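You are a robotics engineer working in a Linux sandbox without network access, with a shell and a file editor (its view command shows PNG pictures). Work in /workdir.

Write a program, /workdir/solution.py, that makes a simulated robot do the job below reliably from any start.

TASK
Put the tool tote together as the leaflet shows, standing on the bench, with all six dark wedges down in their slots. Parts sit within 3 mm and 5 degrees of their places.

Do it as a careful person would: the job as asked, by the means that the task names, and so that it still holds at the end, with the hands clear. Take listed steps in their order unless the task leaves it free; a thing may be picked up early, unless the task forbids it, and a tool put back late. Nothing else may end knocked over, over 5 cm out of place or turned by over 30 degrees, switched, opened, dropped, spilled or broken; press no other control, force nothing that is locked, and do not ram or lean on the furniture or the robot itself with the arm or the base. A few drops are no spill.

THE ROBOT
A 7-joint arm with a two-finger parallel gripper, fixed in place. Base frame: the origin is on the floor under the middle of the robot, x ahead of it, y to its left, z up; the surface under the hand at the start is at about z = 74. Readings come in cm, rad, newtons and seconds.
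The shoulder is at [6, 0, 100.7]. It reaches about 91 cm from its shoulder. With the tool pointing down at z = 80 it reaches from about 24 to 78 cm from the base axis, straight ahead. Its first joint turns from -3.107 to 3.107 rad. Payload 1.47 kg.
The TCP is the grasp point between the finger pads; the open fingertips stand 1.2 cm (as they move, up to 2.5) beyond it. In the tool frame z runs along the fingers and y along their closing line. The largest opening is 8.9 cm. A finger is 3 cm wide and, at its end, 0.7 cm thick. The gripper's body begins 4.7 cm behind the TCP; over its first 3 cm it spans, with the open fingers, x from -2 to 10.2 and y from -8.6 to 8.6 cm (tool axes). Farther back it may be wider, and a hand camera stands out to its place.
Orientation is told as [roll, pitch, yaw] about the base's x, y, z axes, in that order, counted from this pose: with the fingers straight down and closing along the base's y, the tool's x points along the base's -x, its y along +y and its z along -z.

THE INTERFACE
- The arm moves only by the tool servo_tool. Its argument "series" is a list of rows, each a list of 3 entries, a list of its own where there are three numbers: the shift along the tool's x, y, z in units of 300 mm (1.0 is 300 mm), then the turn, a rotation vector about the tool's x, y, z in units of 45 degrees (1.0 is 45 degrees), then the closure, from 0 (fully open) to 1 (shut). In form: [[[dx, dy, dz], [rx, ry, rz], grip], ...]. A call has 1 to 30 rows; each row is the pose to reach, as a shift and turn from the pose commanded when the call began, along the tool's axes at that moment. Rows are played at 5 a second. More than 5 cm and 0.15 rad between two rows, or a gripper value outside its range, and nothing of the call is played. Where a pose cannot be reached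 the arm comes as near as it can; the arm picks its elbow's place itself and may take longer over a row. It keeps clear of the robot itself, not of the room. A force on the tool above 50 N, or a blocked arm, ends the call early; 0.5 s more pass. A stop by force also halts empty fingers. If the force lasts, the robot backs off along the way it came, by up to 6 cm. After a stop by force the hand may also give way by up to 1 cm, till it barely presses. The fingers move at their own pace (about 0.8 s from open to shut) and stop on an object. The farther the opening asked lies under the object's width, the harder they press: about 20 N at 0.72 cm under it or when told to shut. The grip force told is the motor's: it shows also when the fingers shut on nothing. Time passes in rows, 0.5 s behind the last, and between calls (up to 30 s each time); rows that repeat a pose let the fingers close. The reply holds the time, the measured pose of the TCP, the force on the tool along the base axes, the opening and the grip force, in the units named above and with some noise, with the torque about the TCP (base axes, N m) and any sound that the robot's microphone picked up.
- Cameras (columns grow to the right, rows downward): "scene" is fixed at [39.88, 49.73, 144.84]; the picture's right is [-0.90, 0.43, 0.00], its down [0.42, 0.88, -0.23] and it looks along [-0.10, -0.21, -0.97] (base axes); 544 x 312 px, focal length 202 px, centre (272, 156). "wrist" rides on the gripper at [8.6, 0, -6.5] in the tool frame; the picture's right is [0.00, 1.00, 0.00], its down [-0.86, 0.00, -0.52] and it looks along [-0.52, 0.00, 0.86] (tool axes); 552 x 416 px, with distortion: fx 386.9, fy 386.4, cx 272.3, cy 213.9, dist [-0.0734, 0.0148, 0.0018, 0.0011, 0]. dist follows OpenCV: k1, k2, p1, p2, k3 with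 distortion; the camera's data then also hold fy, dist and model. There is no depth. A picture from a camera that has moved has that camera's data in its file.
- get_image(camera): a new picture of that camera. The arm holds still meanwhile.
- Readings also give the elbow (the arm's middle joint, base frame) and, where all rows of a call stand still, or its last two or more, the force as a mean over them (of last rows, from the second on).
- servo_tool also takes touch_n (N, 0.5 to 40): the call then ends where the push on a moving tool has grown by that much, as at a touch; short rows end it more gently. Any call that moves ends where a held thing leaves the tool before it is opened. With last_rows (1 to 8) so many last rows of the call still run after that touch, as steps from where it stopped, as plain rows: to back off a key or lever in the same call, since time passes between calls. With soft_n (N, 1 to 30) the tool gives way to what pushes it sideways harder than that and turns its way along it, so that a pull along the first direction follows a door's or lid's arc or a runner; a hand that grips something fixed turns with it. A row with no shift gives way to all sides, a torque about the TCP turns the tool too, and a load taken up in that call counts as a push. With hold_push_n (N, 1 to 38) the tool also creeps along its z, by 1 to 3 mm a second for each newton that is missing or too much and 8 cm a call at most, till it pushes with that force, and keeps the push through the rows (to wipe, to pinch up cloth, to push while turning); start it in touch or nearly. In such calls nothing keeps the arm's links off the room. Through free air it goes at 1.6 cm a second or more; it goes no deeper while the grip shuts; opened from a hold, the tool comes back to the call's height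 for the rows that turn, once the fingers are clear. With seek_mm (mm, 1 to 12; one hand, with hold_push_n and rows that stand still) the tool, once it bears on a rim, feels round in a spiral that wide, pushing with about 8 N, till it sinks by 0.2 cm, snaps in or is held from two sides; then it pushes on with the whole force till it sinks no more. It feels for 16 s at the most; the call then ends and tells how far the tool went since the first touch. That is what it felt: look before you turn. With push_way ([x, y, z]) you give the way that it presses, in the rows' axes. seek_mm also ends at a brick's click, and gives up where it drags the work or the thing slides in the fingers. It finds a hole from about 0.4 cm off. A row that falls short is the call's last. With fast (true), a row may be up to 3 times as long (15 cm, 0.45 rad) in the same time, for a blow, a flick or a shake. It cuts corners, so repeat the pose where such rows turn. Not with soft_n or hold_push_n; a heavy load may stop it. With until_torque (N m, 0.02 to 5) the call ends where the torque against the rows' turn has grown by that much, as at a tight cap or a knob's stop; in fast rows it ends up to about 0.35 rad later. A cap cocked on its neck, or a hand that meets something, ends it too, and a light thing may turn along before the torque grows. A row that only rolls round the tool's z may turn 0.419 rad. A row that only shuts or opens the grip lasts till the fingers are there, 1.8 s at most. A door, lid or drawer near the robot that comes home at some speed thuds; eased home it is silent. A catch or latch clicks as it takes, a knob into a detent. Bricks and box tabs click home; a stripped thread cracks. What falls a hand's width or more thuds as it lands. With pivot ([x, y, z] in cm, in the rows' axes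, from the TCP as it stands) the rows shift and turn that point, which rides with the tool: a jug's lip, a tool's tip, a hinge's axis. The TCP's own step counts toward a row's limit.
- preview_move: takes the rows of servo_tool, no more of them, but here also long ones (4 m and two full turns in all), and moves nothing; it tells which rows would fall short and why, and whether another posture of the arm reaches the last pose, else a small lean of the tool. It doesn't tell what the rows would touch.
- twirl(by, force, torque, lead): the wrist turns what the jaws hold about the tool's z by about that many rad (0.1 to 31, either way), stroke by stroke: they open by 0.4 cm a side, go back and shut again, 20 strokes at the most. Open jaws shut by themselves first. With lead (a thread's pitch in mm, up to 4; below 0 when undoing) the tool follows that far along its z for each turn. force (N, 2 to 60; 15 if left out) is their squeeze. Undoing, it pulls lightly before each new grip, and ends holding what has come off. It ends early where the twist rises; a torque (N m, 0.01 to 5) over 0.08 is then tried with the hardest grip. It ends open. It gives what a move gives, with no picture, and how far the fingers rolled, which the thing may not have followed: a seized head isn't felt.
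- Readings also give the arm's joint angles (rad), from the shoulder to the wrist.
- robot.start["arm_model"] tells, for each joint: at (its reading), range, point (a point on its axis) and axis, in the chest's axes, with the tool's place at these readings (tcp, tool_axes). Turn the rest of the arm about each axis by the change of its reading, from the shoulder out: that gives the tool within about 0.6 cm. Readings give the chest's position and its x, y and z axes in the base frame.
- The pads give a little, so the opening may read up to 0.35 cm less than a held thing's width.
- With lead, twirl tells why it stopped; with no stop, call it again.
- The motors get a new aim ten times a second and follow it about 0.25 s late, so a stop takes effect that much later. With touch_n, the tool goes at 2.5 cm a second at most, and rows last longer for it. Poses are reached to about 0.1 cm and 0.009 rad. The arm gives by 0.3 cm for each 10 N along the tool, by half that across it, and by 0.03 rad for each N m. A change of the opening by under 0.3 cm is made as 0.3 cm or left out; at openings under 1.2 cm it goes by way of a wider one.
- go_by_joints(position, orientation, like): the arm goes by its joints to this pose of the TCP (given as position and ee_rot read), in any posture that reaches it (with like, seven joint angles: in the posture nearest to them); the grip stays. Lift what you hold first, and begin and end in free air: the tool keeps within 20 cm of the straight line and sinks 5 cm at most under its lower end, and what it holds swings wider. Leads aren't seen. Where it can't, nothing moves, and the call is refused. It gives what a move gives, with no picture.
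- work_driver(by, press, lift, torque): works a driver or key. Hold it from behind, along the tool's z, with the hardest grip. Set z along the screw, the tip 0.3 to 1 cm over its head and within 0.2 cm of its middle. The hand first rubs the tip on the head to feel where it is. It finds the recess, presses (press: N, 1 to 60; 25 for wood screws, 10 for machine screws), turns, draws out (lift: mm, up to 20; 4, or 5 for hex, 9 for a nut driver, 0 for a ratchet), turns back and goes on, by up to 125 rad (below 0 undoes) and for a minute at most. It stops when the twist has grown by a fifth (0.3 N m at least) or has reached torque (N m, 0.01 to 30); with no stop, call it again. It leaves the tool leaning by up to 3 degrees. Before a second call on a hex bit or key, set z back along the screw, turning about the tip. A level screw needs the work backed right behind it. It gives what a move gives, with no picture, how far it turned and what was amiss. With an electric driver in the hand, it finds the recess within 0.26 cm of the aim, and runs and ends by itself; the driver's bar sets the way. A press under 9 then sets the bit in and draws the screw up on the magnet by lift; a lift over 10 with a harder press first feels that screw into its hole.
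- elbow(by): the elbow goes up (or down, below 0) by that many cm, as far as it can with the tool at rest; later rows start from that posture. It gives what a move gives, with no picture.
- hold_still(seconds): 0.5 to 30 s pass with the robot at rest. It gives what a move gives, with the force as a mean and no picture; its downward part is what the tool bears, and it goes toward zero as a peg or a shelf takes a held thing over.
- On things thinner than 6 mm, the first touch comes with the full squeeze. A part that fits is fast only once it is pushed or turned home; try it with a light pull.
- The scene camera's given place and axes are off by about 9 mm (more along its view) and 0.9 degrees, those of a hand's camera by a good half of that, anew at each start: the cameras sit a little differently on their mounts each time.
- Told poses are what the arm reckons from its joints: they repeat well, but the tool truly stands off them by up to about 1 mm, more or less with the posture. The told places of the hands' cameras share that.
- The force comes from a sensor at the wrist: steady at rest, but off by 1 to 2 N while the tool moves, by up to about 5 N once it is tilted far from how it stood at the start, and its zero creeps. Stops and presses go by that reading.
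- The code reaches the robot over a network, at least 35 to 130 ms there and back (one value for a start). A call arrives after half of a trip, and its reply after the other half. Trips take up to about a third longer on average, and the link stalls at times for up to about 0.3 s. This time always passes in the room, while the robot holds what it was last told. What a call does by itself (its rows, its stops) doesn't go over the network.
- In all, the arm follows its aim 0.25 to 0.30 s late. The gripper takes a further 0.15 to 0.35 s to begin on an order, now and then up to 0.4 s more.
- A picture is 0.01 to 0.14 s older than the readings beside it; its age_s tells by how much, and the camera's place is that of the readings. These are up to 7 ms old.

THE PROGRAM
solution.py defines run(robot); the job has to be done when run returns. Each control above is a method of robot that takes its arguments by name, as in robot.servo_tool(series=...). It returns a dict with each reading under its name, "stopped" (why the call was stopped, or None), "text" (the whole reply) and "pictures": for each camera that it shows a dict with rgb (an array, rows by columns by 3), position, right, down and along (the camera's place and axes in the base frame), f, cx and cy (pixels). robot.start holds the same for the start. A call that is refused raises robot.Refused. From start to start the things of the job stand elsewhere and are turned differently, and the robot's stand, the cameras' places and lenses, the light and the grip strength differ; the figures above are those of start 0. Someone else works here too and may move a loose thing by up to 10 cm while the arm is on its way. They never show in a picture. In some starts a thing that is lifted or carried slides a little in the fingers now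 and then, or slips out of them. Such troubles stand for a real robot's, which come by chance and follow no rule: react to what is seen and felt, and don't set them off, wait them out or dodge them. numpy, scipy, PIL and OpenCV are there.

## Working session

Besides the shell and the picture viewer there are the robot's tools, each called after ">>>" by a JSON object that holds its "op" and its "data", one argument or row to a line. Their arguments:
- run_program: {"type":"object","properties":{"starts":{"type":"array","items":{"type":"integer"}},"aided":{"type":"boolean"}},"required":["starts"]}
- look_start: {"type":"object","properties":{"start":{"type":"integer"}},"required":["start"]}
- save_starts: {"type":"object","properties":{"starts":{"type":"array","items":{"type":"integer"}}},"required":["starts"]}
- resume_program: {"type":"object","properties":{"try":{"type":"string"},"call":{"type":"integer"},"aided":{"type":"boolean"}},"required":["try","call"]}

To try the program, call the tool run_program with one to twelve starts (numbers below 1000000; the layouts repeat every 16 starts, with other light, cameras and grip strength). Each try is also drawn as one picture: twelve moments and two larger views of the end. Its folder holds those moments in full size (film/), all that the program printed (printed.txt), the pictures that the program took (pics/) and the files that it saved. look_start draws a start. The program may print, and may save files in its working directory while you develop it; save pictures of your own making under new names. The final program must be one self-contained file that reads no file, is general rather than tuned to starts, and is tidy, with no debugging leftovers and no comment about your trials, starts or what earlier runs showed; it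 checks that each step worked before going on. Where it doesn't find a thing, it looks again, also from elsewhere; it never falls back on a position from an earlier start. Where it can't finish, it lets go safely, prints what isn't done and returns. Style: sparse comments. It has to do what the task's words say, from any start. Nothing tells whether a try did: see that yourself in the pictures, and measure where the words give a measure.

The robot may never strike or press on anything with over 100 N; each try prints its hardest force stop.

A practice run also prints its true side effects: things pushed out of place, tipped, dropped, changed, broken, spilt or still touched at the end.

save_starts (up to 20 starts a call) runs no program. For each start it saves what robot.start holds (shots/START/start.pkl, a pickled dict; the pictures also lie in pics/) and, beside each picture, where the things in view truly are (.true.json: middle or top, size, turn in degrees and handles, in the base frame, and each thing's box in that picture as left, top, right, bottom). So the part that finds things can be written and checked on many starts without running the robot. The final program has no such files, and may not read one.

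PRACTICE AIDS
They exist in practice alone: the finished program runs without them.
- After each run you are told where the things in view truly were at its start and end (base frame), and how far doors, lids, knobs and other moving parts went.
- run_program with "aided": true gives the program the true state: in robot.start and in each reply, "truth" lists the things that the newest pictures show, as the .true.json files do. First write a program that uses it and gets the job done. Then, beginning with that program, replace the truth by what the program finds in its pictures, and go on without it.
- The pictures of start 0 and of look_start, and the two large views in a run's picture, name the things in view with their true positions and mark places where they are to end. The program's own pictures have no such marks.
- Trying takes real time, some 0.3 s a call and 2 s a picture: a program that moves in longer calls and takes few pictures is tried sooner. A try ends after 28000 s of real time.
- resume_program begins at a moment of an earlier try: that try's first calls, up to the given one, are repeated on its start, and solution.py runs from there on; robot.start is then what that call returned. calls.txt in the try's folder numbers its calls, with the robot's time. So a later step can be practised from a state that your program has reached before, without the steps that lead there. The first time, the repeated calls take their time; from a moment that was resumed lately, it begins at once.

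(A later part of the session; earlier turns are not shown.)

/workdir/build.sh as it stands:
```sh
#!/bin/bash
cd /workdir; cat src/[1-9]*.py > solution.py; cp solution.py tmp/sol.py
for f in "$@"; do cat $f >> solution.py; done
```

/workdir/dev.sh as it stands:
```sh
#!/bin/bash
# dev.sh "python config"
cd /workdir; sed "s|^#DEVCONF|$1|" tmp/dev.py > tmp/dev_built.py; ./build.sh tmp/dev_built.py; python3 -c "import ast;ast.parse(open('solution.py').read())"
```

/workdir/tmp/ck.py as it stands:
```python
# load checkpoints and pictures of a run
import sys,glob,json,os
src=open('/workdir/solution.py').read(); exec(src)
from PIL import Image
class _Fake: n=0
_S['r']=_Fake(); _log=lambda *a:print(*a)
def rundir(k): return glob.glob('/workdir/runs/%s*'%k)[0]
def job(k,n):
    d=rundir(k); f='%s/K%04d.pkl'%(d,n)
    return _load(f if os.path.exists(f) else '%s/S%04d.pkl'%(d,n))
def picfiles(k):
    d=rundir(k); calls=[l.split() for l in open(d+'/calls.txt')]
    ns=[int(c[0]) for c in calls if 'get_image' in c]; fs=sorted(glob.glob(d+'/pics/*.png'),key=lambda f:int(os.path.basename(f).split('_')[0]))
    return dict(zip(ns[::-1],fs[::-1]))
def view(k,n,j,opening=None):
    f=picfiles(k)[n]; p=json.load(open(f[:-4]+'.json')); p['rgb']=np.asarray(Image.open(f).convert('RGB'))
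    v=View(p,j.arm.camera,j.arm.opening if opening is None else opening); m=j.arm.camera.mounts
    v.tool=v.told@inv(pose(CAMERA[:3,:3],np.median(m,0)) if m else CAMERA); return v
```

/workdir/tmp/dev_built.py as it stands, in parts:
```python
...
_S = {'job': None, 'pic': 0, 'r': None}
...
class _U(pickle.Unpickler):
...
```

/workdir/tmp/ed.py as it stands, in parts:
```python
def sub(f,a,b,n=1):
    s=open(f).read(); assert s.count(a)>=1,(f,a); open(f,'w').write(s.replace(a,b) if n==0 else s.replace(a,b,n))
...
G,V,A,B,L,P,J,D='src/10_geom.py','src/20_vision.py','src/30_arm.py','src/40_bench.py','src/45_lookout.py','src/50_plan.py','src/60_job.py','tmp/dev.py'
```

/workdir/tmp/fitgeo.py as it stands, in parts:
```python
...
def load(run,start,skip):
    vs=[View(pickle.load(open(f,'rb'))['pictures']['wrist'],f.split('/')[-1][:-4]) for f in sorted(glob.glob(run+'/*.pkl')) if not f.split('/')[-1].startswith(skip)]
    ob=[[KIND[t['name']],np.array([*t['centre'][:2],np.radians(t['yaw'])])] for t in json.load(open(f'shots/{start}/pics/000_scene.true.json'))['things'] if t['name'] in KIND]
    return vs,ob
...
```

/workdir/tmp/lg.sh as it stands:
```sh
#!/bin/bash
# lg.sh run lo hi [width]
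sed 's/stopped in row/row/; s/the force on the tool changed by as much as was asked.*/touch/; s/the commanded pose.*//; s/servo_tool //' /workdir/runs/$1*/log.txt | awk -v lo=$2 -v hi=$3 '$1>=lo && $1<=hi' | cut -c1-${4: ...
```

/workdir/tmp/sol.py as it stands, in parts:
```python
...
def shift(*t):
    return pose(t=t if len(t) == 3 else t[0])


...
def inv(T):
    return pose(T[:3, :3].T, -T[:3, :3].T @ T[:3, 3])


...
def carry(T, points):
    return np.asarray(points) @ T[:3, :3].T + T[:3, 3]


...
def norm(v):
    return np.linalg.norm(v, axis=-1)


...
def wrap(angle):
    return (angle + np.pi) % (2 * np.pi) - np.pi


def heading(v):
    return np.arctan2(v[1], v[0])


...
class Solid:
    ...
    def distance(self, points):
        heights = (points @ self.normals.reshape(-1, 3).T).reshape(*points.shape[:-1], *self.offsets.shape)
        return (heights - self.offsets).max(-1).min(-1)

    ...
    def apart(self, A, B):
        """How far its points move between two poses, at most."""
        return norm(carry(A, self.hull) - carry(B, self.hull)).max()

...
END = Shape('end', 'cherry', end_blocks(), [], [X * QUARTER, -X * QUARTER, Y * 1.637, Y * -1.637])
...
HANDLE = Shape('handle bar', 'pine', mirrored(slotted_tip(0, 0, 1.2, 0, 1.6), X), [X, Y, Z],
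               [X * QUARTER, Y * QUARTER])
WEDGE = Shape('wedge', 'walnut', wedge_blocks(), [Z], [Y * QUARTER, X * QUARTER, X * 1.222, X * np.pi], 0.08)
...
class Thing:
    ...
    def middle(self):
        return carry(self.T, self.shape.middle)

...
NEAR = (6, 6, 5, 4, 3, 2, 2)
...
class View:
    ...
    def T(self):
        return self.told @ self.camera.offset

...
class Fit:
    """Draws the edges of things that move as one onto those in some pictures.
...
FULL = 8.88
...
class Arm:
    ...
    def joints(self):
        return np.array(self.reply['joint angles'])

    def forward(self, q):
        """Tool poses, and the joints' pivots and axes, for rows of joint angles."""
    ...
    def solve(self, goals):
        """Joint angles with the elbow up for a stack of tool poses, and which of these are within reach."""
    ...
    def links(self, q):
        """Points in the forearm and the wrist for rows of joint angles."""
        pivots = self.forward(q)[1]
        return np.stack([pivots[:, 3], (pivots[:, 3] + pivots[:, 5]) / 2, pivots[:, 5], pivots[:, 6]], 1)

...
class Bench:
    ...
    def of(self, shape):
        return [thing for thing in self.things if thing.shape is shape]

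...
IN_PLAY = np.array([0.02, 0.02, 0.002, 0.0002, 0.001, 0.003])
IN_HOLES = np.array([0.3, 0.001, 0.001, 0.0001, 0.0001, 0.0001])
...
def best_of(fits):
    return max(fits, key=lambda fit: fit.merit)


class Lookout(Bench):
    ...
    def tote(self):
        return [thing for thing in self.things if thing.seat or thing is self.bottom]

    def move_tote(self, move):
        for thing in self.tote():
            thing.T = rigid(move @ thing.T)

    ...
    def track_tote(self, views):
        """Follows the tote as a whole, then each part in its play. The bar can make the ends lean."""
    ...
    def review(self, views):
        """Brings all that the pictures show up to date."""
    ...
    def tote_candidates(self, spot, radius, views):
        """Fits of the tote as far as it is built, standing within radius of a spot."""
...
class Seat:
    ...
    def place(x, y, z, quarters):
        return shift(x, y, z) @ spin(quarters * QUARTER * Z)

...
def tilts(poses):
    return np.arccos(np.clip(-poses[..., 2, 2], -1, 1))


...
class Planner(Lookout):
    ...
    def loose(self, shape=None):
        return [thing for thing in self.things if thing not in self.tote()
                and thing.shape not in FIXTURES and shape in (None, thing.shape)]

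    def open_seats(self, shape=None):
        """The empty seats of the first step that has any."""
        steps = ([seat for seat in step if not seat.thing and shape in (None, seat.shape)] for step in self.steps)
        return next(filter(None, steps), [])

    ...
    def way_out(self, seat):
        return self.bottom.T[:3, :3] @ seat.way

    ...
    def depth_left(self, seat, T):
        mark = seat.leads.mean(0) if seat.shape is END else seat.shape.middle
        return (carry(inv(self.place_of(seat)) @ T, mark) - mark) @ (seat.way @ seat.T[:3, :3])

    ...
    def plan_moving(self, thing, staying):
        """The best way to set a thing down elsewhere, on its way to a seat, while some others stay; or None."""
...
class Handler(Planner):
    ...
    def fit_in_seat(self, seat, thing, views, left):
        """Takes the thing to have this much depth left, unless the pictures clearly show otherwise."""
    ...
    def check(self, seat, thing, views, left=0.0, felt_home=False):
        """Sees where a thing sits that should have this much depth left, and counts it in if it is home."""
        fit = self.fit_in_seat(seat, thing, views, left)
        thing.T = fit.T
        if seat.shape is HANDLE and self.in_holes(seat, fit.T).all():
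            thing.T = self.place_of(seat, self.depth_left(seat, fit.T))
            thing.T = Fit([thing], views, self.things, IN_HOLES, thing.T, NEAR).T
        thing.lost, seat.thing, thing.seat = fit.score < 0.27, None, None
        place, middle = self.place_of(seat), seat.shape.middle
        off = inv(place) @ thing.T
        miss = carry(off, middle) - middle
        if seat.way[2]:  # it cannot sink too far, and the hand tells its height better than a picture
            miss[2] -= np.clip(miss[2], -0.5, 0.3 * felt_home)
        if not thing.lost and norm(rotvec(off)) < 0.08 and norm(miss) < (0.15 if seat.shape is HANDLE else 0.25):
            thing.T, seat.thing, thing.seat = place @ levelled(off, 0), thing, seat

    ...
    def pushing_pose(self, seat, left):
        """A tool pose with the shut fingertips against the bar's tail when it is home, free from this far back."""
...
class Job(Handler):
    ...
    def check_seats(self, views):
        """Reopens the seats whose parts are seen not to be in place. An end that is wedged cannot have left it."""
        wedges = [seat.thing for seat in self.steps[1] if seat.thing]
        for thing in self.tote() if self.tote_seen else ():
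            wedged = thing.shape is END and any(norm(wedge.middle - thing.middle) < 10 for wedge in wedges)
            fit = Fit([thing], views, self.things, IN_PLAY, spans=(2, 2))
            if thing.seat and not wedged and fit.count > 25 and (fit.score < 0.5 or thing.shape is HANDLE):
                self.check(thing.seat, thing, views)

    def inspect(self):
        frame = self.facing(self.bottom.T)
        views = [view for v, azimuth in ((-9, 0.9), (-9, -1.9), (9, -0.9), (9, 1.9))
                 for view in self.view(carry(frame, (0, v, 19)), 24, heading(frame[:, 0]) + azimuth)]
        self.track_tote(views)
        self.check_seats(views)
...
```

```bash
cd /workdir; bash tmp/lg.sh 048_start335 770 852 190; cat src/30_arm.py
```

```text
 770 look  bar left 2.51 tote 0.72/511 [46.44, 37.82, 73.97] [0.0, 0.0] 
 770   lengthwise -0.5 0.9 0.93
 770 check False False [2.52, 0.01, -0.0] [-0.0, 0.0, -0.001]
 770 == next handle bar done 10 clock 1436.2 cpu 152
 770 push 2.49
 774 look  bar left 2.47 tote 0.79/183 [46.53, 37.89, 73.95] [0.0, -0.0] 
 774 check False False [2.51, 0.01, -0.0] [0.0, 0.0, -0.001]
 777 look  bar left 0.10 tote 0.83/292 [46.5, 37.87, 73.98] [0.0, 0.0] 
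 777 check False False [0.17, 0.01, -0.0] [0.0, 0.0, -0.001]
 780 look  bar left -0.06 tote 0.82/320 [46.47, 37.87, 73.94] [-0.0, 0.0] 
 780 check True False [-0.02, 0.01, 0.0] [0.0, -0.0, -0.001]
 781 == next wedge done 11 clock 1471.0 cpu 162
 781 take wedge [9.6, 52.5, 76.0] G [1.2, 0.0, 4.35] tilt 0.0 w 2.4 goal 0.7
 784 look  tote 0.00/0 [46.47, 37.87, 73.97] [0.0, 0.0] 
 787 look held 0.75/70 d[0.19, 0.01, 0.09] r[0.0, 0.004, -0.0] tote 0.00/0 [46.47, 37.87, 73.97] [-0.0, -0.0] 
 787   opening 2.42
 787   route low 42 2 top 18.3
 791 look held 0.75/76 d[0.18, 0.0, 0.1] r[0.0, 0.004, -0.0] left 5.34 miss [[19.9, -1.4, 0.0]] rot [-0.001, -0.001, -0.017] tote 0.88/282 [46.46, 37.84, 73.96] [0.0, -0.0] 
 791   route short 0 2 top 17.5
 793 look held 0.75/76 d[0.18, 0.0, 0.1] r[0.0, 0.004, 0.0] left 4.30 miss [[15.8, 1.0, 0.0]] rot [-0.001, -0.001, 0.004] tote 0.89/306 [46.47, 37.87, 73.96] [-0.0, -0.0] 
 793 align 2.2 0
 795 look held 0.81/70 d[0.19, 0.02, 0.09] r[-0.001, 0.005, 0.0] left 2.55 miss [[-0.1, 0.3, 0.0]] rot [0.005, 0.003, 0.004] tote 0.89/336 [46.46, 37.84, 73.97] [-0.0, -0.001] 
 804   creep True steps 8 of 0.75 F [0.7, 0.7, 0.8, 0.7, 0.6, 0.6, 0.7, 1.0, 0.8]
 805 look held 0.79/66 d[0.19, 0.01, 0.09] r[0.0, 0.005, 0.0] left 1.73 miss [[-0.2, 0.6, 0.0]] rot [0.006, 0.003, 0.005] tote 0.89/325 [46.46, 37.88, 74.0] [-0.0, -0.001] 
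 817   creep False steps 10 of 1.3 F [0.6, 0.7, 0.8, 0.7, 0.7, 1.1, 0.9, 0.6, 0.7, 1.6, 3.1]
 820 look  tote 0.82/472 [46.43, 37.81, 73.97] [-0.0, -0.0] 
 820 check True False [-0.05, 0.06, 0.0] [-0.0, -0.0, 0.0]
 820 == next wedge done 12 clock 1534.4 cpu 166
 820 take wedge [32.5, 46.0, 74.6] G [-2.31, 0.0, 1.96] tilt 0.26 w 2.4 goal [25.0, 42.0, 74.6]
 824 look  tote 0.81/181 [46.45, 37.83, 73.95] [-0.0, -0.0] 
 827 look held 0.60/88 d[-0.02, 0.01, 0.01] r[0.0, 0.003, 0.0] tote 0.60/32 [46.45, 37.83, 73.97] [-0.0, -0.0] 
 827   opening 2.42
 827 set_down
 827   route OLD 57 7 top 13.0
 830   ! row 23: the held thing left the tool; 
 832 TROUBLE the wedge slipped out
 832 == next wedge done 12 clock 1569.6 cpu 170
 832 find wedge [24.6, 45.0, 74.9]
 840   cand [(0.8, 109, [27.3, 54.9, 74.6], [-1.0, 0.0, -0.0]), (0.8, 109, [27.3, 54.9, 74.6], [-1.0, -0.0, -0.0]), (0.38, 104, [25.9, 55.2, 74.6], [-1.0, 0.0, 0.0])] cpu 172
 840   found [27.3, 54.9, 74.6] up [-1.0, 0.0, -0.0]
 840 check True False [-0.1, 0.01, -0.0] [0.0, 0.0, 0.001]
 840 take wedge [27.3, 54.9, 74.6] G [-2.4, 0.0, 3.55] tilt 0.52 w 2.4 goal [8.0, 48.5, 74.0]
 844 look  tote 0.88/84 [46.49, 37.77, 73.97] [0.0, -0.0] 
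 847 look held 0.78/90 d[-0.05, 0.01, 0.04] r[-0.0, 0.003, -0.0] tote 0.76/25 [46.49, 37.77, 73.97] [-0.0, -0.0] 
 847   opening 2.42
 847 set_down
 847   route low 25 4 top 2.5
 851 look held 0.86/84 d[-0.26, 0.01, 0.24] r[-0.0, 0.004, -0.0] tote 0.00/0 [46.49, 37.77, 73.97] [0.0, 0.0] 
 852   ! row 6: the arm was blocked (forearm on something outside); 

# ---------------------------------------------------------------- arm

DOWN = pose(np.diag([-1.0, 1.0, -1.0]))
FULL = 8.88
LOWEST, HIGHEST = np.array([[-1.5, -1.3, -1, 0.5, -1.7, 0.2, -2.65], [2.0, 1.5, 1, 3.08, 1.7, 2.7, 2.65]])


class Trouble(Exception):
    """A step went otherwise than planned."""


class Arm:
    def __init__(self, robot):
        self.robot, self.reply, self.camera = robot, robot.start, Camera()
        model = robot.start['arm_model']
        chest = pose(np.transpose(robot.start['chest axes']), robot.start['chest position'])
        self.zero, self.pivots = np.array(model['at']), carry(chest, model['point'])
        self.axes = unit(np.array(model['axis']) @ chest[:3, :3].T)
        self.twists = [pose(np.cross(np.eye(3), axis), np.cross(pivot, axis)) * np.c_[[1, 1, 1, 0]]
                       for pivot, axis in zip(self.pivots, self.axes)]
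        self.home = chest @ pose(np.transpose(model['tool_axes']), model['tcp'])
        self.shoulder = self.pivots[1]
        self.T, self.asked = self.measured, FULL

    @property
    def measured(self):
        return pose(Rotation.from_euler('xyz', self.reply['ee_rot']).as_matrix(), self.reply['position']) @ DOWN

    @property
    def opening(self):
        return self.reply['opening']

    @property
    def joints(self):
        return np.array(self.reply['joint angles'])

    def forward(self, q):
        """Tool poses, and the joints' pivots and axes, for rows of joint angles."""
        T, pivots, axes = np.tile(np.eye(4), (len(q), 1, 1)), [], []
        for pivot, axis, K, angle in zip(self.pivots, self.axes, self.twists, (q - self.zero).T[..., None, None]):
            pivots.append(T[:, :3, :3] @ pivot + T[:, :3, 3])
            axes.append(T[:, :3, :3] @ axis)
            T = T @ (np.eye(4) + np.sin(angle) * K + (1 - np.cos(angle)) * (K @ K))
        return T @ self.home, np.stack(pivots, 1), np.stack(axes, 1)

    def solve(self, goals):
        """Joint angles with the elbow up for a stack of tool poses, and which of these are within reach."""
        goals = np.reshape(goals, (-1, 4, 4))
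        azimuth = heading((goals[:, :3, 3] - 25 * goals[:, :3, 2] - self.shoulder).T)
        q = np.tile([0, 0.3, 0, 1.5, 0, 1.3, 0], (len(goals), 1))
        q[:, 0], q[:, 6] = azimuth, wrap(azimuth - heading(goals[:, :3, 0].T))
        used = [0, 1, 3, 4, 5, 6]
        for _ in range(12):
            T, pivots, axes = self.forward(q)
            error = np.c_[goals[:, :3, 3] - T[:, :3, 3], 15 * np.cross(T[:, :3, :3], goals[:, :3, :3], axis=1).sum(2)]
            reached = norm(error) < 0.03
            if reached.all():
                break
            J = np.dstack([np.cross(axes, T[:, None, :3, 3] - pivots), 30 * axes])[:, used]
            change = np.linalg.solve(J @ J.transpose(0, 2, 1) + 0.5 * np.eye(6), J @ error[..., None])[..., 0]
            q[:, used] += change / np.maximum(1, np.abs(change).max(1) / 0.6)[:, None]
            q = np.clip(q, LOWEST, HIGHEST)
        return q, reached & (norm((pivots[:, 5] - self.shoulder)[:, :2]) > 15)

    def links(self, q):
        """Points in the forearm and the wrist for rows of joint angles."""
        pivots = self.forward(q)[1]
        return np.stack([pivots[:, 3], (pivots[:, 3] + pivots[:, 5]) / 2, pivots[:, 5], pivots[:, 6]], 1)

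    def swing(self, A, B):
        """How far the hand has to turn between two poses, as its camera cannot pass on the robot's side."""
        bearings = heading((np.array([A, B])[:, :3, 3] - self.shoulder).T)
        return abs(np.subtract(*(bearings - wrap(bearings - heading(np.c_[A[:, 0], B[:, 0]])))))

    def between(self, qa, qb):
        ends = self.forward(np.array([qa, qb]))[0]
        sweep = np.abs(qb - qa)
        n = int(max(norm(ends[0, :3, 3] - ends[1, :3, 3]) / 1.8, (sweep[0] + sweep[4:].sum()) / 0.1)) + 2
        return list(self.forward(np.linspace(qa, qb, n))[0])

    def follow(self, poses, opening=None, **options):
        """Plays the poses as rows. Tells whether the last was reached with no stop."""
        if opening is not None:
            self.asked = opening
        poses = [T for A, B in zip([self.T, *poses], poses) for T in line(A, B, 4.5, 0.13)]
        for first in range(0, len(poses), 25):
            part = poses[first:first + 25]
            rows = [[(D[:3, 3] / 30).tolist(), (rotvec(D) / (np.pi / 4)).tolist(), 1 - self.asked / FULL]
                    for D in inv(self.T) @ np.array(part)]
            self.reply = self.robot.servo_tool(series=rows, **options)
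            self.T = part[-1]
            if self.reply['stopped'] or 'out of reach' in self.reply['text']:
                self.T = self.measured
                return False
        return True

    def move(self, goal, step=1.0, **options):
        return self.follow(line(self.T, goal, step, min(0.1, step / 12)), **options)

    def set_opening(self, opening):
        self.follow([self.T] * 3, opening)

    @property
    def felt(self):
        return np.array(self.reply.get('mean force', self.reply['ft_force']))

    def force(self):
        self.follow([self.T] * 3)
        return self.felt

    def by_joints(self, goal):
        self.reply = self.robot.go_by_joints(
            position=goal[:3, 3].tolist(), like=self.solve(goal)[0][0].tolist(),
            orientation=Rotation.from_matrix((goal @ DOWN)[:3, :3]).as_euler('xyz').tolist())
        self.T = self.measured

    def picture(self):
        """A view from the hand's camera, whose told place gives the tool's pose more finely than the readings."""
        view, mounts = self.view_of('wrist', self.camera, self.opening), self.camera.mounts
        mounts.append((inv(self.measured) @ view.told)[:3, 3])
        view.tool = view.told @ inv(pose(CAMERA[:3, :3], np.median(mounts, 0)))
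        return view

    def view_of(self, name, camera, opening=None):
        return View(camera.develop(lambda: self.robot.get_image(camera=name)['pictures'][name]), camera, opening)


@functools.lru_cache(None)
def hand_solids(opening):
    knuckle, half = tip_reach(opening) - 5.9, max(5, opening / 2 + 4.15)
    return Solid(finger_blocks(opening)), Solid([
        box(-2, 2, -half, half, -9, knuckle), box(-3.8, 3.8, -5.2, 5.2, -15, -7.7), box(-5, 5, -5, 5, -31, -15),
        box(6.8, 10.4, -2, 2, -8.8, -4.5), box(2, 8, -1, 1, -15, -7)])


def hand(opening):
    return hand_solids(round(float(opening), 1))


@functools.lru_cache(None)
def hand_skin(opening):
    fingers, body = hand(opening)
    return np.r_[skin_of(fingers.blocks, 1.3), skin_of(body.blocks, 2.4)]


def hand_gap(shape, T, opening, most):
    """How far the hand is from a shape at T in the tool's frame; its body keeps some more room."""
    fingers, body = hand(opening)
    return min(fingers.gap(shape, T, most), body.gap(shape, T, most + 0.4) - 0.4)


# For each shape: the axis that the jaws close along, the width there, spots for the pads to cover,
# and whether a corner of the pads may have to do, as on things that lie flat.
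PADS = {
    BOTTOM: [(Y, 2.6, [(x, y, 3.3) for x in (12.5, -12.5) for y in (2.6, -2.6)], False)],
    END: [(X, 1.4, [(0, 0, 14.6), (0, 5, 7), (0, -5, 7)], False), (Z, 1.2, [(1.35, 0, 0.6), (-1.35, 0, 0.6)], True)],
    SIDE: [(Y, 1.2, [(x, 0, z) for x in (0, -1.3, 1.3, -6, 6, -8.8, 8.8) for z in (1.5, 3.9)], False),
           (Z, 5.4, [(x, 0, 2.7) for x in (0, -6, 6)], True)],
    DIVIDER: [(Y, 1.2, [(x, 0, z) for x in (0, -3.8, 3.8) for z in (1.4, 2.6)], False),
              (Z, 4, [(x, 0, 2) for x in (0, -3.8, 3.8)], True)],
    HANDLE: [(Y, 2.4, [(x, 0, 0.8) for x in np.linspace(-12, 12, 17)], False),
             (Y, 2.4, [(0, 0, 0.8)], True), (Z, 1.6, [(x, 0, 0.8) for x in (0, -6, 6)], False)],
    WEDGE: [(Y, 2.4, [(0, 0, 3.2)], True), (X, 1.2, [(0, 0, 3.2)], True)],
}
MAKESHIFT_PADS = {WEDGE: [(X, 1.2, [(0, 0, 1.2)], True), (Y, 1.2, [(0, 0, 1.0)], True), (Z, 4.2, [(0, 0, 2.1)], True)]}
PAD = at_height(floor_grid((-1.35, -1.1), (1.4, 2.3), 0.18), 0)[..., [0, 2, 1]].reshape(-1, 3)
FULL_BITES = [(0, bite) for bite in (1.4, 0.9, 0.55, 0.3, 0.1)]
CORNER_BITES = list(itertools.product((0, -0.6, 0.6, -0.9, 0.9, -1.2, 1.2), (1.2, 0.8, 0.4, 0.25, 0.1, -0.05, -0.2)))


class Grasps:
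    """The ways to hold a shape: tool poses in its frame, with their widths and the pads' area on it.

    Those of a family differ only in how much of the pads they use.
    """

    def __init__(self, shape, makeshift=False):
        pads = PADS[shape] + (MAKESHIFT_PADS.get(shape, []) if makeshift else [])
        turns, found, families = np.linspace(0, 2 * np.pi, 48 if shape is WEDGE else 24, endpoint=False), [], {}
        for (axis, width, spots, corner), sign, turn in itertools.product(pads, (1, -1), turns):
            ahead = carry(spin(turn * axis), np.roll(axis, 1))
            R = np.c_[np.cross(sign * axis, ahead), sign * axis, ahead]
            for spot, (aside, bite) in itertools.product(spots, CORNER_BITES if corner else FULL_BITES):
                G = pose(R, spot) @ shift(aside, 0, bite - 2.35)
                area = 0.18 ** 2 * min(shape.inside(carry(G, PAD + y * (width / 2 - 0.1) * Y)).sum() for y in (1, -1))
                if (area > (0.5 if corner else 1.2) and hand(width)[1].gap(shape, inv(G), 0.4) >= 0.4
                        and hand(width + 0.4)[0].gap(shape, inv(G), 0.1) >= 0.1):
                    found.append((G, width, area, families.setdefault((width, sign, turn, spot), len(families))))
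        self.G, self.width, self.area, self.family = map(np.array, zip(*found))


grasps_of = functools.lru_cache(None)(Grasps)
```

```bash
cd /workdir; grep -H -o -E "^ *[0-9]+ .*blocked \([^)]*\)" runs/0[34]*/log.txt | sed 's/servo_tool stopped in//' | cut -c1-150 | tail -40; cat runs/048_start335/printed.txt | head -20; ls runs/048_start335 | grep -v -E "^[KLS]0|^[KLS]1"
```

```text
runs/041_start292/log.txt: 856   !  row 3: the arm was blocked (forearm on something outside)
runs/048_start335/log.txt: 852   !  row 6: the arm was blocked (forearm on something outside)
Trying again: the wedge slipped out.
Trying again: the side sticks.
Trying again: the wedge slipped out.
Trying again: the tote has moved.
Trying again: a wedge is out of reach.
Trying again: a wedge is out of reach.
Trying again: a wedge is out of reach.
Trying again: a wedge is out of reach.
Trying again: a wedge is out of reach.
Trying again: a wedge is out of reach.
Trying again: the handle bar is in the way.
Trying again: a wedge is out of reach.
Trying again: a wedge is out of reach.
Trying again: a wedge is out of reach.
Trying again: the handle bar is in the way.
seated 9 cpu 266
calls.txt
film
film.png
log.txt
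pics
printed.txt
solution.py
```

```bash
cd /workdir; cat > tmp/t335.py <<'E'
exec(open('/workdir/tmp/ck.py').read())
for run,n in (('048_start335',851),('041_start292',855)):
    try: j=job(run,n)
    except Exception as e: print(e); continue
    _S['job']=j
    a=j.arm; print('T',a.T[:3,3].round(1),'tilt',tilts(a.T).round(2),'q',a.joints.round(2),'elbow',a.reply['elbow'])
    q=a.joints[None]; T,p,ax=a.forward(q); print(p[0].round(1))
    qs,ok=a.solve(a.T); print('solved',qs.round(2)); print(a.links(qs)[0].round(1), j.skyline(a.links(qs))[0].round(1))
    pts=np.concatenate([np.linspace(p[0,3],p[0,5],30),np.linspace(p[0,5],p[0,6],10),np.linspace(p[0,6],T[0,:3,3],20)])
    for t in j.things:
        d=t.shape.distance(carry(inv(t.T),pts)); k=d.argmin()
        if d.min()<14 and t is not j.held: print(t.shape.name,t.middle.round(1),round(d.min(),1),k,pts[k].round(1))
E
export OMP_NUM_THREADS=1; python3 tmp/t335.py; bash tmp/lg.sh 041_start292 845 890 170; cat runs/048_start335/calls.txt | awk '$1>=848 && $1<=853'; ls runs/048_start335/film
```

```text
T [10.  49.5 80.9] tilt 1.03 q [ 0.38  1.23  1.1   1.57 -0.14  1.38 -1.99] elbow [30.7, 14.89, 108.21]
[[  6.   -0.  100.7]
 [  6.   -0.  100.7]
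 [ 31.7  10.2 110.5]
 [ 30.7  14.9 108.2]
 [ 30.8  47.9  96.2]
 [ 30.8  47.9  96.2]
 [ 22.5  52.9  88.6]]
solved [[ 1.15  0.81  0.    1.53  0.73  1.6  -2.56]]
[[ 16.2  22.6 117.2]
 [ 22.3  36.3 108.1]
 [ 28.4  50.   99. ]
 [ 22.4  52.8  88.6]] [ 0.  83.7  0.   0. ]
bottom [46.5 37.8 76. ] 12.3 37 [24.3 51.8 90.3]
end [38.5 45.  82.2] 5.5 27 [30.8 45.6 97. ]
side [42.7 33.7 79.3] 11.7 33 [28.  49.5 93.7]
side [50.2 42.  79.3] 11.7 33 [28.  49.5 93.7]
key stand [29.2 26.2 75.3] 9.5 46 [18.5 51.8 86.2]
handle bar [46.6 37.7 88.2] 6.4 31 [29.9 48.4 95.3]
wedge [39.2 47.8 77.9] 11.8 41 [21.8 52.7 88.2]
wedge [37.5 45.8 88.9] 5.6 28 [30.8 46.7 96.6]
wedge [35.8 44.  77.9] 11.8 41 [21.8 52.7 88.2]
[Errno 2] No such file or directory: '/workdir/runs/041_start292/S0855.pkl'
 856   ! row 3: the arm was blocked (forearm on something outside); 
 857   creep False steps 19 of 2.5 F [0.3, 0.4, 0.4, 0.3, 0.3, 0.3, 0.3, 0.3, 0.4, 0.3, 0.3, 0.3, 0.3, 0.3, 0.3, 0.3, 0.3, 0.3, 0.4, 0.3]
 860 look  tote 0.00/0 [44.1, 37.67, 73.8] [0.0, 0.0] 
 860 == next wedge done 12 clock 1572.8 cpu 217
 860 take wedge [16.1, 52.7, 75.9] G [1.2, 0.0, 4.35] tilt 0.0 w 2.4 goal 0.7
 864 look  tote 0.20/5 [44.1, 37.67, 73.8] [-0.0, -0.0] 
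 867 look held 0.73/47 d[-0.09, -0.01, 0.0] r[0.0, 0.003, -0.0] tote 0.00/0 [44.1, 37.67, 73.8] [0.0, 0.0] 
 867   opening 2.4
 867   route low 33 2 top 17.5
 871 look held 0.75/54 d[-0.09, -0.02, -0.0] r[0.001, 0.003, -0.0] left 4.55 miss [[24.8, 2.6, 0.0]] rot [0.002, -0.006, -0.033] tote 0.82/236 [44.2, 37.72, 73.81] [-0.0,
 871   route short 0 1 top 17.0
 873 look held 0.65/54 d[-0.09, -0.02, -0.0] r[0.001, 0.004, -0.0] left 4.17 miss [[17.0, 1.0, 0.0]] rot [0.002, -0.007, -0.002] tote 0.82/267 [44.18, 37.73, 73.82] [-0.0
 873 align 2.2 0
 875 look held 0.71/54 d[-0.09, -0.01, -0.01] r[0.001, 0.005, 0.0] left 2.49 miss [[0.2, -0.1, 0.0]] rot [-0.001, -0.003, -0.0] tote 0.82/286 [44.15, 37.75, 73.84] [-0.00
 883   creep True steps 7 of 0.69 F [0.2, 0.0, 0.1, 0.1, 0.2, 0.3, 1.7, 3.6]
 884 look held 0.61/44 d[-0.1, 0.0, -0.0] r[-0.0, 0.003, -0.0] left 1.91 miss [[0.3, -0.3, 0.0]] rot [-0.004, 0.001, -0.001] tote 0.87/288 [44.14, 37.76, 73.84] [0.0, -0.
848 1624.5 s servo_tool
849 1629.5 s servo_tool
850 1630.9 s servo_tool
851 1631.1 s get_image
852 1632.9 s servo_tool
853 1634.2 s servo_tool
00_0s.png
01_49s.png
02_139s.png
03_201s.png
04_313s.png
05_485s.png
06_747s.png
07_973s.png
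08_1199s.png
09_1406s.png
10_1731s.png
11_2091s.png
```

```bash
cd /workdir; cat > tmp/post.py <<'E'
exec(open('/workdir/tmp/ck.py').read())
rows=[]
for d in sorted(glob.glob('/workdir/runs/04[0158]_*')):
    for f in sorted(glob.glob(d+'/K*.pkl')):
        objs={}
        class U(_U):
            def persistent_load(s,i):
                return None if i.startswith('obj') else _U.persistent_load(s,i)
        try: dd,states=U(open(f,'rb')).load()
        except Exception as e: continue
        a=object.__new__(Arm); a.__dict__.update(dd['arm'])
        t=tilts(a.T)
        if t<0.45: continue
        qs,ok=a.solve(a.T); real=a.links(a.joints[None])[0]; nom=a.links(qs)[0]
        rows.append((d[-12:],f[-8:-4],t,qs[0],a.joints,norm(real-nom),(real-nom)[:,2],real[:,2]-dd['level']))
pickle.dump(rows,open('/workdir/tmp/post.pkl','wb'))
print(len(rows))
for r in rows:
    if r[2]>0.6 or r[5][2]>3: print(r[0],r[1],'tilt %.2f'%r[2],'nom',r[3][[0,4,5,6]].round(1),'real q3 %.1f q7 %.1f'%(r[4][2],r[4][6]),'d',r[5][:3].round(0),'dz',r[6][:3].round(0),'z',r[7].round(0))
E
export OMP_NUM_THREADS=1; time python3 tmp/post.py > tmp/post.txt; head -1 tmp/post.txt; wc -l tmp/post.txt; awk 'NR%2==0' tmp/post.txt | head -70 | cut -c1-190
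```

```text
86
44 tmp/post.txt
040_start280 0846 tilt 0.65 nom [ 0.4 -0.5  1.4 -0.7] real q3 -0.1 q7 -0.8 d [1. 1. 0.] dz [ 0. -0. -0.] z [44. 37. 31. 20.]
040_start280 0854 tilt 0.92 nom [ 0.4 -1.4  0.8  2.4] real q3 -0.9 q7 2.2 d [13.  7.  2.] dz [-3. -2. -1.] z [46. 35. 24. 15.]
041_start292 0836 tilt 0.92 nom [ 1.1  0.6  1.6 -2.5] real q3 0.9 q7 -2.1 d [12.  7.  3.] dz [-4. -3. -2.] z [37. 31. 25. 16.]
041_start294 0838 tilt 0.65 nom [-0.5  1.2  0.6  1.1] real q3 0.0 q7 1.1 d [0. 0. 0.] dz [-0. -0. -0.] z [54. 41. 29. 20.]
041_start294 0845 tilt 0.91 nom [-0.3 -0.9  1.2  2.4] real q3 -0.6 q7 2.2 d [8. 5. 2.] dz [-1. -1. -1.] z [45. 35. 25. 15.]
041_start298 1239 tilt 0.91 nom [ 1.2  0.7  1.6 -2.5] real q3 0.4 q7 -2.3 d [5. 3. 1.] dz [-1. -1. -1.] z [41. 33. 26. 16.]
041_start299 0965 tilt 0.65 nom [ 0.1 -0.1  1.7 -0.2] real q3 -0.5 q7 -0.4 d [6. 4. 2.] dz [-1. -1. -0.] z [41. 36. 32. 20.]
041_start299 0972 tilt 0.92 nom [ 0.4 -0.7  1.6  2.5] real q3 -1.2 q7 1.9 d [19. 12.  5.] dz [-10.  -6.  -3.] z [32. 28. 23. 15.]
041_start299 1021 tilt 1.05 nom [ 0.4 -0.7  1.7  2.5] real q3 -0.5 q7 2.3 d [6. 4. 1.] dz [-1. -1. -1.] z [38. 30. 22. 13.]
045_start274 1991 tilt 0.97 nom [ 0.9 -0.9  1.4  2.4] real q3 -0.9 q7 2.0 d [14.  9.  3.] dz [-6. -4. -2.] z [37. 30. 23. 15.]
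045_start304 0872 tilt 1.05 nom [ 0.8  1.3  1.1 -2.6] real q3 1.2 q7 -2.0 d [24. 14.  5.] dz [-11.  -7.  -3.] z [40. 31. 21. 14.]
045_start307 0890 tilt 0.65 nom [ 0.7 -0.9  0.8 -0.9] real q3 0.1 q7 -0.9 d [1. 0. 0.] dz [-0.  0.  0.] z [54. 42. 30. 20.]
045_start307 0898 tilt 0.92 nom [ 0.6 -1.4  0.9  2.6] real q3 -0.3 q7 2.5 d [2. 1. 0.] dz [-0. -0. -0.] z [53. 40. 26. 15.]
045_start309 0227 tilt 0.73 nom [ 0.2  1.2  0.6 -1.7] real q3 0.7 q7 -1.4 d [8. 5. 2.] dz [-1. -1. -1.] z [49. 40. 30. 23.]
045_start309 0300 tilt 1.05 nom [ 0.7 -1.2  1.2  2.1] real q3 -0.2 q7 2.1 d [3. 1. 0.] dz [-0. -0. -0.] z [41. 33. 26. 18.]
045_start309 0323 tilt 1.05 nom [ 0.7 -1.1  1.3 -1.1] real q3 0.1 q7 -1.1 d [1. 0. 0.] dz [0. 0. 0.] z [46. 40. 34. 26.]
045_start310 0931 tilt 1.05 nom [-0.1 -0.9  1.5  2.5] real q3 -0.2 q7 2.4 d [3. 2. 1.] dz [-0. -0. -0.] z [44. 34. 24. 14.]
045_start310 0993 tilt 1.04 nom [-0.1 -0.9  1.4  2.5] real q3 -0.2 q7 2.5 d [3. 2. 1.] dz [-0. -0. -0.] z [45. 34. 24. 14.]
045_start312 0069 tilt 0.78 nom [ 0.2  0.7  1.2 -2.5] real q3 0.3 q7 -2.4 d [4. 2. 1.] dz [-0. -0. -0.] z [48. 36. 25. 14.]
045_start312 0939 tilt 1.04 nom [ 0.7  1.2  1.1 -2.6] real q3 0.6 q7 -2.5 d [7. 4. 1.] dz [-1. -1. -0.] z [50. 37. 24. 14.]
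48_start1096 0802 tilt 1.04 nom [ 0.7  1.2  1.2 -2.6] real q3 1.2 q7 -1.8 d [26. 15.  6.] dz [-12.  -8.  -4.] z [38. 29. 21. 14.]
048_start335 0882 tilt 1.02 nom [ 1.1  0.7  1.7 -2.5] real q3 1.1 q7 -2.0 d [16. 10.  4.] dz [-8. -5. -3.] z [33. 28. 23. 15.]
real	0m3.887s
user	0m2.854s
sys	0m0.431s
```

```bash
cd /workdir; cat tmp/ed.py; cat > tmp/e1.py <<'E'
exec(open('/workdir/tmp/ed.py').read())
sub(A,'''    def solve(self, goals):
        """Joint angles with the elbow up for a stack of tool poses, and which of these are within reach."""
''','''    def solve(self, goals, aside=0.0):
        """Joint angles with the elbow up, or so far aside, for a stack of tool poses; and which are within reach."""
''')
sub(A,'''        q[:, 0], q[:, 6] = azimuth, wrap(azimuth - heading(goals[:, :3, 0].T))
''','''        q[:, 0], q[:, 2], q[:, 6] = azimuth - 0.6 * aside, aside, wrap(azimuth - heading(goals[:, :3, 0].T))
''')
sub(A,'''        """Points in the forearm and the wrist for rows of joint angles."""
        pivots = self.forward(q)[1]
        return np.stack([pivots[:, 3], (pivots[:, 3] + pivots[:, 5]) / 2, pivots[:, 5], pivots[:, 6]], 1)
''','''        """Points in the forearm and the wrist for rows of joint angles.

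        Near the limit of its last joint the arm may swing its elbow aside, so that posture counts as well.
        """
        (T, pivots, _), near_limit = self.forward(q), np.abs(q[:, 6]) > 2.2
        swung = pivots.copy()
        if near_limit.any():
            swung[near_limit] = self.forward(self.solve(T[near_limit], -np.sign(q[near_limit, 6]))[0])[1]
        forearm = [P[:, 5] + k * (P[:, 3] - P[:, 5]) for P in (pivots, swung) for k in (0, 0.3, 0.6)]
        return np.stack([*forearm, pivots[:, 6]], 1)
''')
sub(J,'''            thing.T = Fit([thing], views, self.things, IN_HOLES, thing.T, NEAR).T
''','''            thing.T = Fit([thing], views, self.things, IN_HOLES, thing.T, NEAR).T
            for key in (key for key in self.steps[5] if key.thing):  # a wedge in the bar goes with it
                key.thing.T = shift(self.depth_left(seat, thing.T) * self.way_out(seat)) @ self.bottom.T @ key.T
''')
sub(J,'''        """Reopens the seats whose parts are seen not to be in place. An end that is wedged cannot have left it."""
        wedges = [seat.thing for seat in self.steps[1] if seat.thing]
        for thing in self.tote() if self.tote_seen else ():
            wedged = thing.shape is END and any(norm(wedge.middle - thing.middle) < 10 for wedge in wedges)
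            fit = Fit([thing], views, self.things, IN_PLAY, spans=(2, 2))
            if thing.seat and not wedged and fit.count > 25 and (fit.score < 0.5 or thing.shape is HANDLE):
                self.check(thing.seat, thing, views)
''','''        """Reopens the seats whose parts are seen not to be in place.

        An end that is wedged cannot have left; a part that its weight keeps down has to be seen clearly elsewhere.
        """
        wedges = [seat.thing for seat in self.steps[1] if seat.thing]
        for thing in self.tote() if self.tote_seen else ():
            wedged = thing.shape is END and any(norm(wedge.middle - thing.middle) < 10 for wedge in wedges)
            fit = Fit([thing], views, self.things, IN_PLAY, spans=(2, 2))
            if thing.seat and not wedged and fit.count > 25 and (fit.score < 0.5 or thing.shape is HANDLE):
                fit = self.fit_in_seat(thing.seat, thing, views, 0)
                if not thing.seat.way[2] or (fit.score > 0.6 and thing.shape.apart(fit.T, thing.T) > 0.8):
                    self.check(thing.seat, thing, views)
''')
E
python3 tmp/e1.py && ./dev.sh "MAX_TROUBLE=14"; cat > tmp/post2.py <<'E'
exec(open('/workdir/tmp/ck.py').read())
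for d in sorted(glob.glob('/workdir/runs/04[0158]_*')):
    for f in sorted(glob.glob(d+'/K*.pkl')):
        class U(_U):
            def persistent_load(s,i):
                return None if i.startswith('obj') else _U.persistent_load(s,i)
        try: dd,states=U(open(f,'rb')).load()
        except Exception as e: continue
        a=object.__new__(Arm); a.__dict__.update(dd['arm'])
        qs,ok=a.solve(a.T)
        if tilts(a.T)<0.6 or abs(qs[0,6])<2.2: continue
        q2,ok2=a.solve(a.T,-np.sign(qs[:,6])); P=a.forward(a.joints[None])[1][0]
        L=a.links(qs)[0]; real=[P[5]+k*(P[3]-P[5]) for k in (0,.3,.6)]
        print(d[-8:],f[-8:-4],ok2,q2[0].round(1),'real q3 %.1f'%a.joints[2],norm(L[:3]-real).round(0),norm(L[3:6]-real).round(0))
E
export OMP_NUM_THREADS=1; python3 tmp/post2.py
```

```text
def sub(f,a,b,n=1):
    s=open(f).read(); assert s.count(a)>=1,(f,a); open(f,'w').write(s.replace(a,b) if n==0 else s.replace(a,b,n))
def between(f,a,b,new):
    s=open(f).read(); i=s.index(a); k=s.index(b,i) if b else len(s); open(f,'w').write(s[:i]+new+s[k:])
G,V,A,B,L,P,J,D='src/10_geom.py','src/20_vision.py','src/30_arm.py','src/40_bench.py','src/45_lookout.py','src/50_plan.py','src/60_job.py','tmp/dev.py'
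start280 0854 [ True] [ 1.3  0.9 -1.   2.1 -0.7  0.3  2. ] real q3 -0.9 [2. 4. 8.] [1. 2. 3.]
start280 0864 [ True] [ 1.4  0.8 -1.   2.1 -0.7  0.4  2. ] real q3 -0.9 [2. 4. 7.] [1. 2. 2.]
start292 0836 [ True] [ 0.5  1.2  1.   1.3 -0.2  1.5 -2. ] real q3 0.9 [3. 5. 8.] [1. 1. 2.]
start292 0860 [ True] [ 0.6  1.3  1.   1.  -0.2  1.7 -2.1] real q3 0.8 [2. 4. 6.] [1. 1. 1.]
start294 0845 [ True] [ 0.6  1.  -1.   1.8 -0.1  0.9  1.9] real q3 -0.6 [2. 3. 5.] [2. 4. 7.]
start294 0855 [ True] [ 0.6  1.  -1.   1.7 -0.1  1.   1.9] real q3 -0.5 [1. 3. 5.] [2. 4. 7.]
start298 1239 [ True] [ 0.5  1.2  1.   1.4 -0.1  1.4 -2. ] real q3 0.4 [1. 2. 4.] [2. 4. 7.]
start298 1249 [ True] [ 0.6  1.2  1.   1.2 -0.2  1.6 -2. ] real q3 0.4 [1. 2. 3.] [2. 4. 6.]
start299 0972 [ True] [ 1.1  1.2 -1.   1.5  0.1  1.4  2. ] real q3 -1.2 [ 5.  9. 13.] [1. 2. 3.]
start299 0983 [ True] [ 1.   1.2 -1.   1.3  0.2  1.5  2. ] real q3 -1.1 [ 4.  8. 11.] [1. 1. 2.]
start299 1021 [ True] [ 1.   1.3 -1.   1.3  0.1  1.5  2. ] real q3 -0.5 [1. 3. 4.] [2. 4. 6.]
start299 1024 [ True] [ 1.   1.3 -1.   1.5  0.1  1.3  2. ] real q3 -0.5 [2. 3. 5.] [2. 4. 7.]
start274 1991 [ True] [ 1.6  1.2 -1.   1.5 -0.   1.1  1.9] real q3 -0.9 [ 3.  6. 10.] [0. 1. 1.]
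start274 2178 [ True] [ 1.6  1.2 -1.   1.5 -0.   1.1  1.9] real q3 -0.8 [2. 5. 8.] [1. 2. 3.]
start304 0872 [ True] [-0.2  0.7  1.   2.3  0.8  0.7 -2.3] real q3 1.2 [ 5. 10. 16.] [3. 5. 7.]
start304 0882 [ True] [-0.3  0.7  1.   2.3  0.7  0.7 -2.3] real q3 1.2 [ 5. 10. 16.] [2. 4. 6.]
start307 0898 [ True] [ 1.5  0.5 -1.   2.4 -1.1  0.5  2.4] real q3 -0.3 [0. 1. 1.] [1. 3. 6.]
start307 0909 [ True] [ 1.7  0.4 -1.   2.5 -1.   0.7  2.4] real q3 -0.2 [0. 1. 1.] [1. 3. 5.]
start310 0920 [ True] [ 0.6  1.1 -1.   1.8 -0.2  1.   2. ] real q3 -0.2 [1. 1. 2.] [ 3.  7. 10.]
start310 0931 [ True] [ 0.7  1.1 -1.   1.7 -0.1  1.1  2. ] real q3 -0.2 [1. 1. 2.] [ 3.  6. 10.]
start310 0982 [ True] [ 0.7  1.  -1.   1.9 -0.2  1.   2. ] real q3 -0.2 [1. 1. 2.] [ 3.  7. 10.]
start310 0993 [ True] [ 0.7  1.1 -1.   1.8 -0.1  1.1  2. ] real q3 -0.2 [1. 1. 2.] [ 3.  7. 10.]
start312 0065 [ True] [-0.7  0.9  1.   1.9 -0.   1.1 -2. ] real q3 0.3 [1. 2. 2.] [3. 6. 9.]
start312 0069 [ True] [-0.6  1.   1.   1.9 -0.1  1.  -2. ] real q3 0.3 [1. 2. 3.] [ 4.  7. 10.]
start312 0929 [ True] [-0.1  0.8  1.   2.3  0.8  0.6 -2.3] real q3 0.6 [1. 3. 5.] [1. 3. 5.]
start312 0939 [ True] [-0.2  0.7  1.   2.3  0.7  0.7 -2.3] real q3 0.6 [1. 2. 4.] [1. 4. 6.]
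tart1096 0791 [ True] [-0.1  0.8  1.   2.2  0.8  0.6 -2.3] real q3 1.2 [ 6. 11. 17.] [4. 6. 8.]
tart1096 0802 [ True] [-0.3  0.8  1.   2.2  0.6  0.7 -2.3] real q3 1.2 [ 6. 11. 17.] [3. 5. 8.]
start335 0851 [ True] [ 0.4  1.1  1.   1.6 -0.   1.4 -2.1] real q3 1.1 [ 4.  9. 13.] [1. 1. 2.]
start335 0882 [ True] [ 0.5  1.2  1.   1.4 -0.1  1.5 -2.1] real q3 1.1 [ 4.  7. 11.] [1. 1. 1.]
```

```bash
cd /workdir; cat > tmp/t2.py <<'E'
exec(open('/workdir/tmp/ck.py').read())
os.makedirs('/tmp/scr',exist_ok=True); os.chdir('/tmp/scr')
import time
# 332 inspection
j=job('048_start332',788); _S['job']=j
j0=job('048_start332',774); _S['job']=j0
pf=picfiles('048_start332'); ns=sorted(n for n in pf if 774<n<=788)
views=[view('048_start332',n,j0) for n in ns]
j0.track_tote(views); j0.check_seats(views); print('332',len(j0.tote()))
# 335 plan for the fallen wedge
j=job('048_start335',844); _S['job']=j
w=[t for t in j.loose(WEDGE)][0]; t=time.time(); p=j.plan_moving(w,[]); print('335 plan',w.middle.round(1),p.goal[:3,3].round(1),p.cost,time.time()-t)
q=j.arm.solve(p.goal@p.G)[0]; print(q.round(1),j.arm.links(q)[0].round(0))
# 335 after the shift
j=job('048_start335',913); _S['job']=j
pf=picfiles('048_start335'); ns=sorted(n for n in pf if 913<n<=933); print(ns)
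views=[view('048_start335',n,j,FULL) for n in ns]
f=best_of(j.tote_candidates(j.bottom.middle,15,views)); j.move_tote(f.T@inv(j.bottom.T)); j.bottom.lost=False
j.review(views); j.check_seats(views); print(len(j.tote()),[s.shape.name for s in j.open_seats()],[t.shape.name for t in j.things if t.lost])
s=j.steps[4][0]; bar=j.of(HANDLE)[0]; print(j.depth_left(s,bar.T),s.way,[k.thing and (inv(j.bottom.T)@k.thing.T)[:3,3].round(2) for k in j.steps[5]],(inv(j.bottom.T)@bar.T)[:3,3].round(2))
if j.depth_left(s,bar.T)<0: s.way=-s.way
print(j.pushing_pose(s,j.depth_left(s,bar.T)+1.5)[:3,3])
E
export OMP_NUM_THREADS=1; python3 tmp/t2.py 2>&1 | cut -c1-200
```

```text
  lengthwise 0.66 0.19 0.19
  lengthwise 0.66 0.19 0.19
check True False [-0.01, -0.01, 0.0] [0.0, -0.0, 0.003]
332 13
335 plan [27.3 54.9 74.6] [11.  56.  74.6] 12.510210910158506 5.792028903961182
[[ 1.4  0.5  0.   1.9 -0.   0.7 -0.9]] [[ 12.  46. 101.]
 [ 11.  38. 108.]
 [ 10.  30. 114.]
 [ 12.  46. 101.]
 [ 11.  38. 108.]
 [ 10.  30. 114.]
 [ 13.  54.  92.]]
[917, 920, 924, 926, 930, 933]
  lengthwise 1.08 0.78 0.84
  lengthwise 1.13 0.52 0.55
  lengthwise -1.73 0.44 0.46
  lengthwise 1.25 0.79 0.84
  lengthwise 1.08 0.78 0.84
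  lengthwise 1.13 0.52 0.55
  lengthwise -1.73 0.44 0.46
  lengthwise 1.25 0.79 0.84
check False False [1.05, -0.0, 0.0] [-0.0, -0.0, 0.001]
12 ['handle bar'] []
1.0671017609070135 [1. 0. 0.] [array([13.15,  0.  , 12.8 ]), None] [ 1.05 -0.   13.4 ]
[40.85668866 49.31431838 90.09538635]
```

```bash
cd /workdir; cat > tmp/e2.py <<'E'
exec(open('/workdir/tmp/ed.py').read())
sub(J,'''                fit = self.fit_in_seat(thing.seat, thing, views, 0)
                if not thing.seat.way[2] or (fit.score > 0.6 and thing.shape.apart(fit.T, thing.T) > 0.8):
                    self.check(thing.seat, thing, views)
''','''                rival = thing.seat.way[2] and self.fit_in_seat(thing.seat, thing, views, 0)
                if not rival or (rival.score > 0.6 and thing.shape.apart(rival.T, thing.T) > 0.8):
                    self.check(thing.seat, thing, views)
''')
E
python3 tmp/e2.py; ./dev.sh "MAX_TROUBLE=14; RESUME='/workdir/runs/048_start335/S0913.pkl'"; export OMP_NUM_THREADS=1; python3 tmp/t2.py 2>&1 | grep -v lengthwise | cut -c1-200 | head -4
```

```text
check True False [-0.01, -0.01, 0.0] [0.0, -0.0, 0.003]
332 13
335 plan [27.3 54.9 74.6] [11.  56.  74.6] 12.510210910158506 5.686821937561035
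[[ 1.4  0.5  0.   1.9 -0.   0.7 -0.9]] [[ 12.  46. 101.]
```

>>> {"op": "resume_program", "data": {
  "try": "048_start335",
  "call": 913
}}

```text
start 335: the program ran to its end; ended at 2008 s after 86 calls; force stops 0; side effects: none; picture: runs/049_start335/film.png
truly, at the start (base frame, cm): tote bottom middle [46.8, 37.9, 76.0], turned -43.0 degrees; tote end middle [32.9, 63.8, 82.2], turned -41.0 degrees; tote end middle [57.7, 23.8, 82.2], turned 136.0 degrees; grooved side middle [21.6, 59.4, 76.7], turned 46.0 degrees; grooved side middle [56.6, 12.3, 76.7], turned 59.0 degrees; tote divider middle [34.7, 78.3, 76.0], turned 177.0 degrees; tote divider middle [80.2, 24.8, 76.0], turned 65.0 degrees; handle bar middle [33.3, 33.8, 74.8], turned -47.0 degrees; tusk wedge middle [12.5, 36.4, 76.1], turned 162.0 degrees; tusk wedge middle [9.6, 52.5, 76.1], turned 51.0 degrees; tusk wedge middle [24.5, 56.5, 76.1], turned 16.0 degrees; tusk wedge middle [37.8, 54.0, 76.1], turned 3.0 degrees; tusk wedge middle [16.7, 44.3, 76.1], turned -128.0 degrees; tusk wedge middle [69.1, 8.9, 76.1], turned -97.0 degrees; key stand middle [29.1, 26.3, 75.4], turned -45.0 degrees; leaflet middle [65.2, 53.3, 87.3], turned -47.0 degrees
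truly, at the end (base frame, cm): tote bottom middle [49.8, 37.7, 76.0], turned -52.0 degrees; tote end middle [43.2, 46.3, 82.2], turned -52.0 degrees; grooved side middle [54.3, 41.1, 79.3], turned 128.0 degrees; grooved side middle [45.5, 34.2, 79.3], turned -52.0 degrees; tote divider middle [47.8, 40.3, 80.0], turned -142.0 degrees; tote divider middle [51.9, 34.9, 80.0], turned 38.0 degrees; handle bar middle [49.9, 37.7, 88.2], turned -52.0 degrees; tusk wedge middle [42.5, 47.3, 88.9], turned 128.0 degrees; leaflet middle [65.2, 53.3, 87.3], turned -47.0 degrees; key stand middle [29.1, 26.3, 75.4], turned -45.0 degrees
seated 13 cpu 110
```

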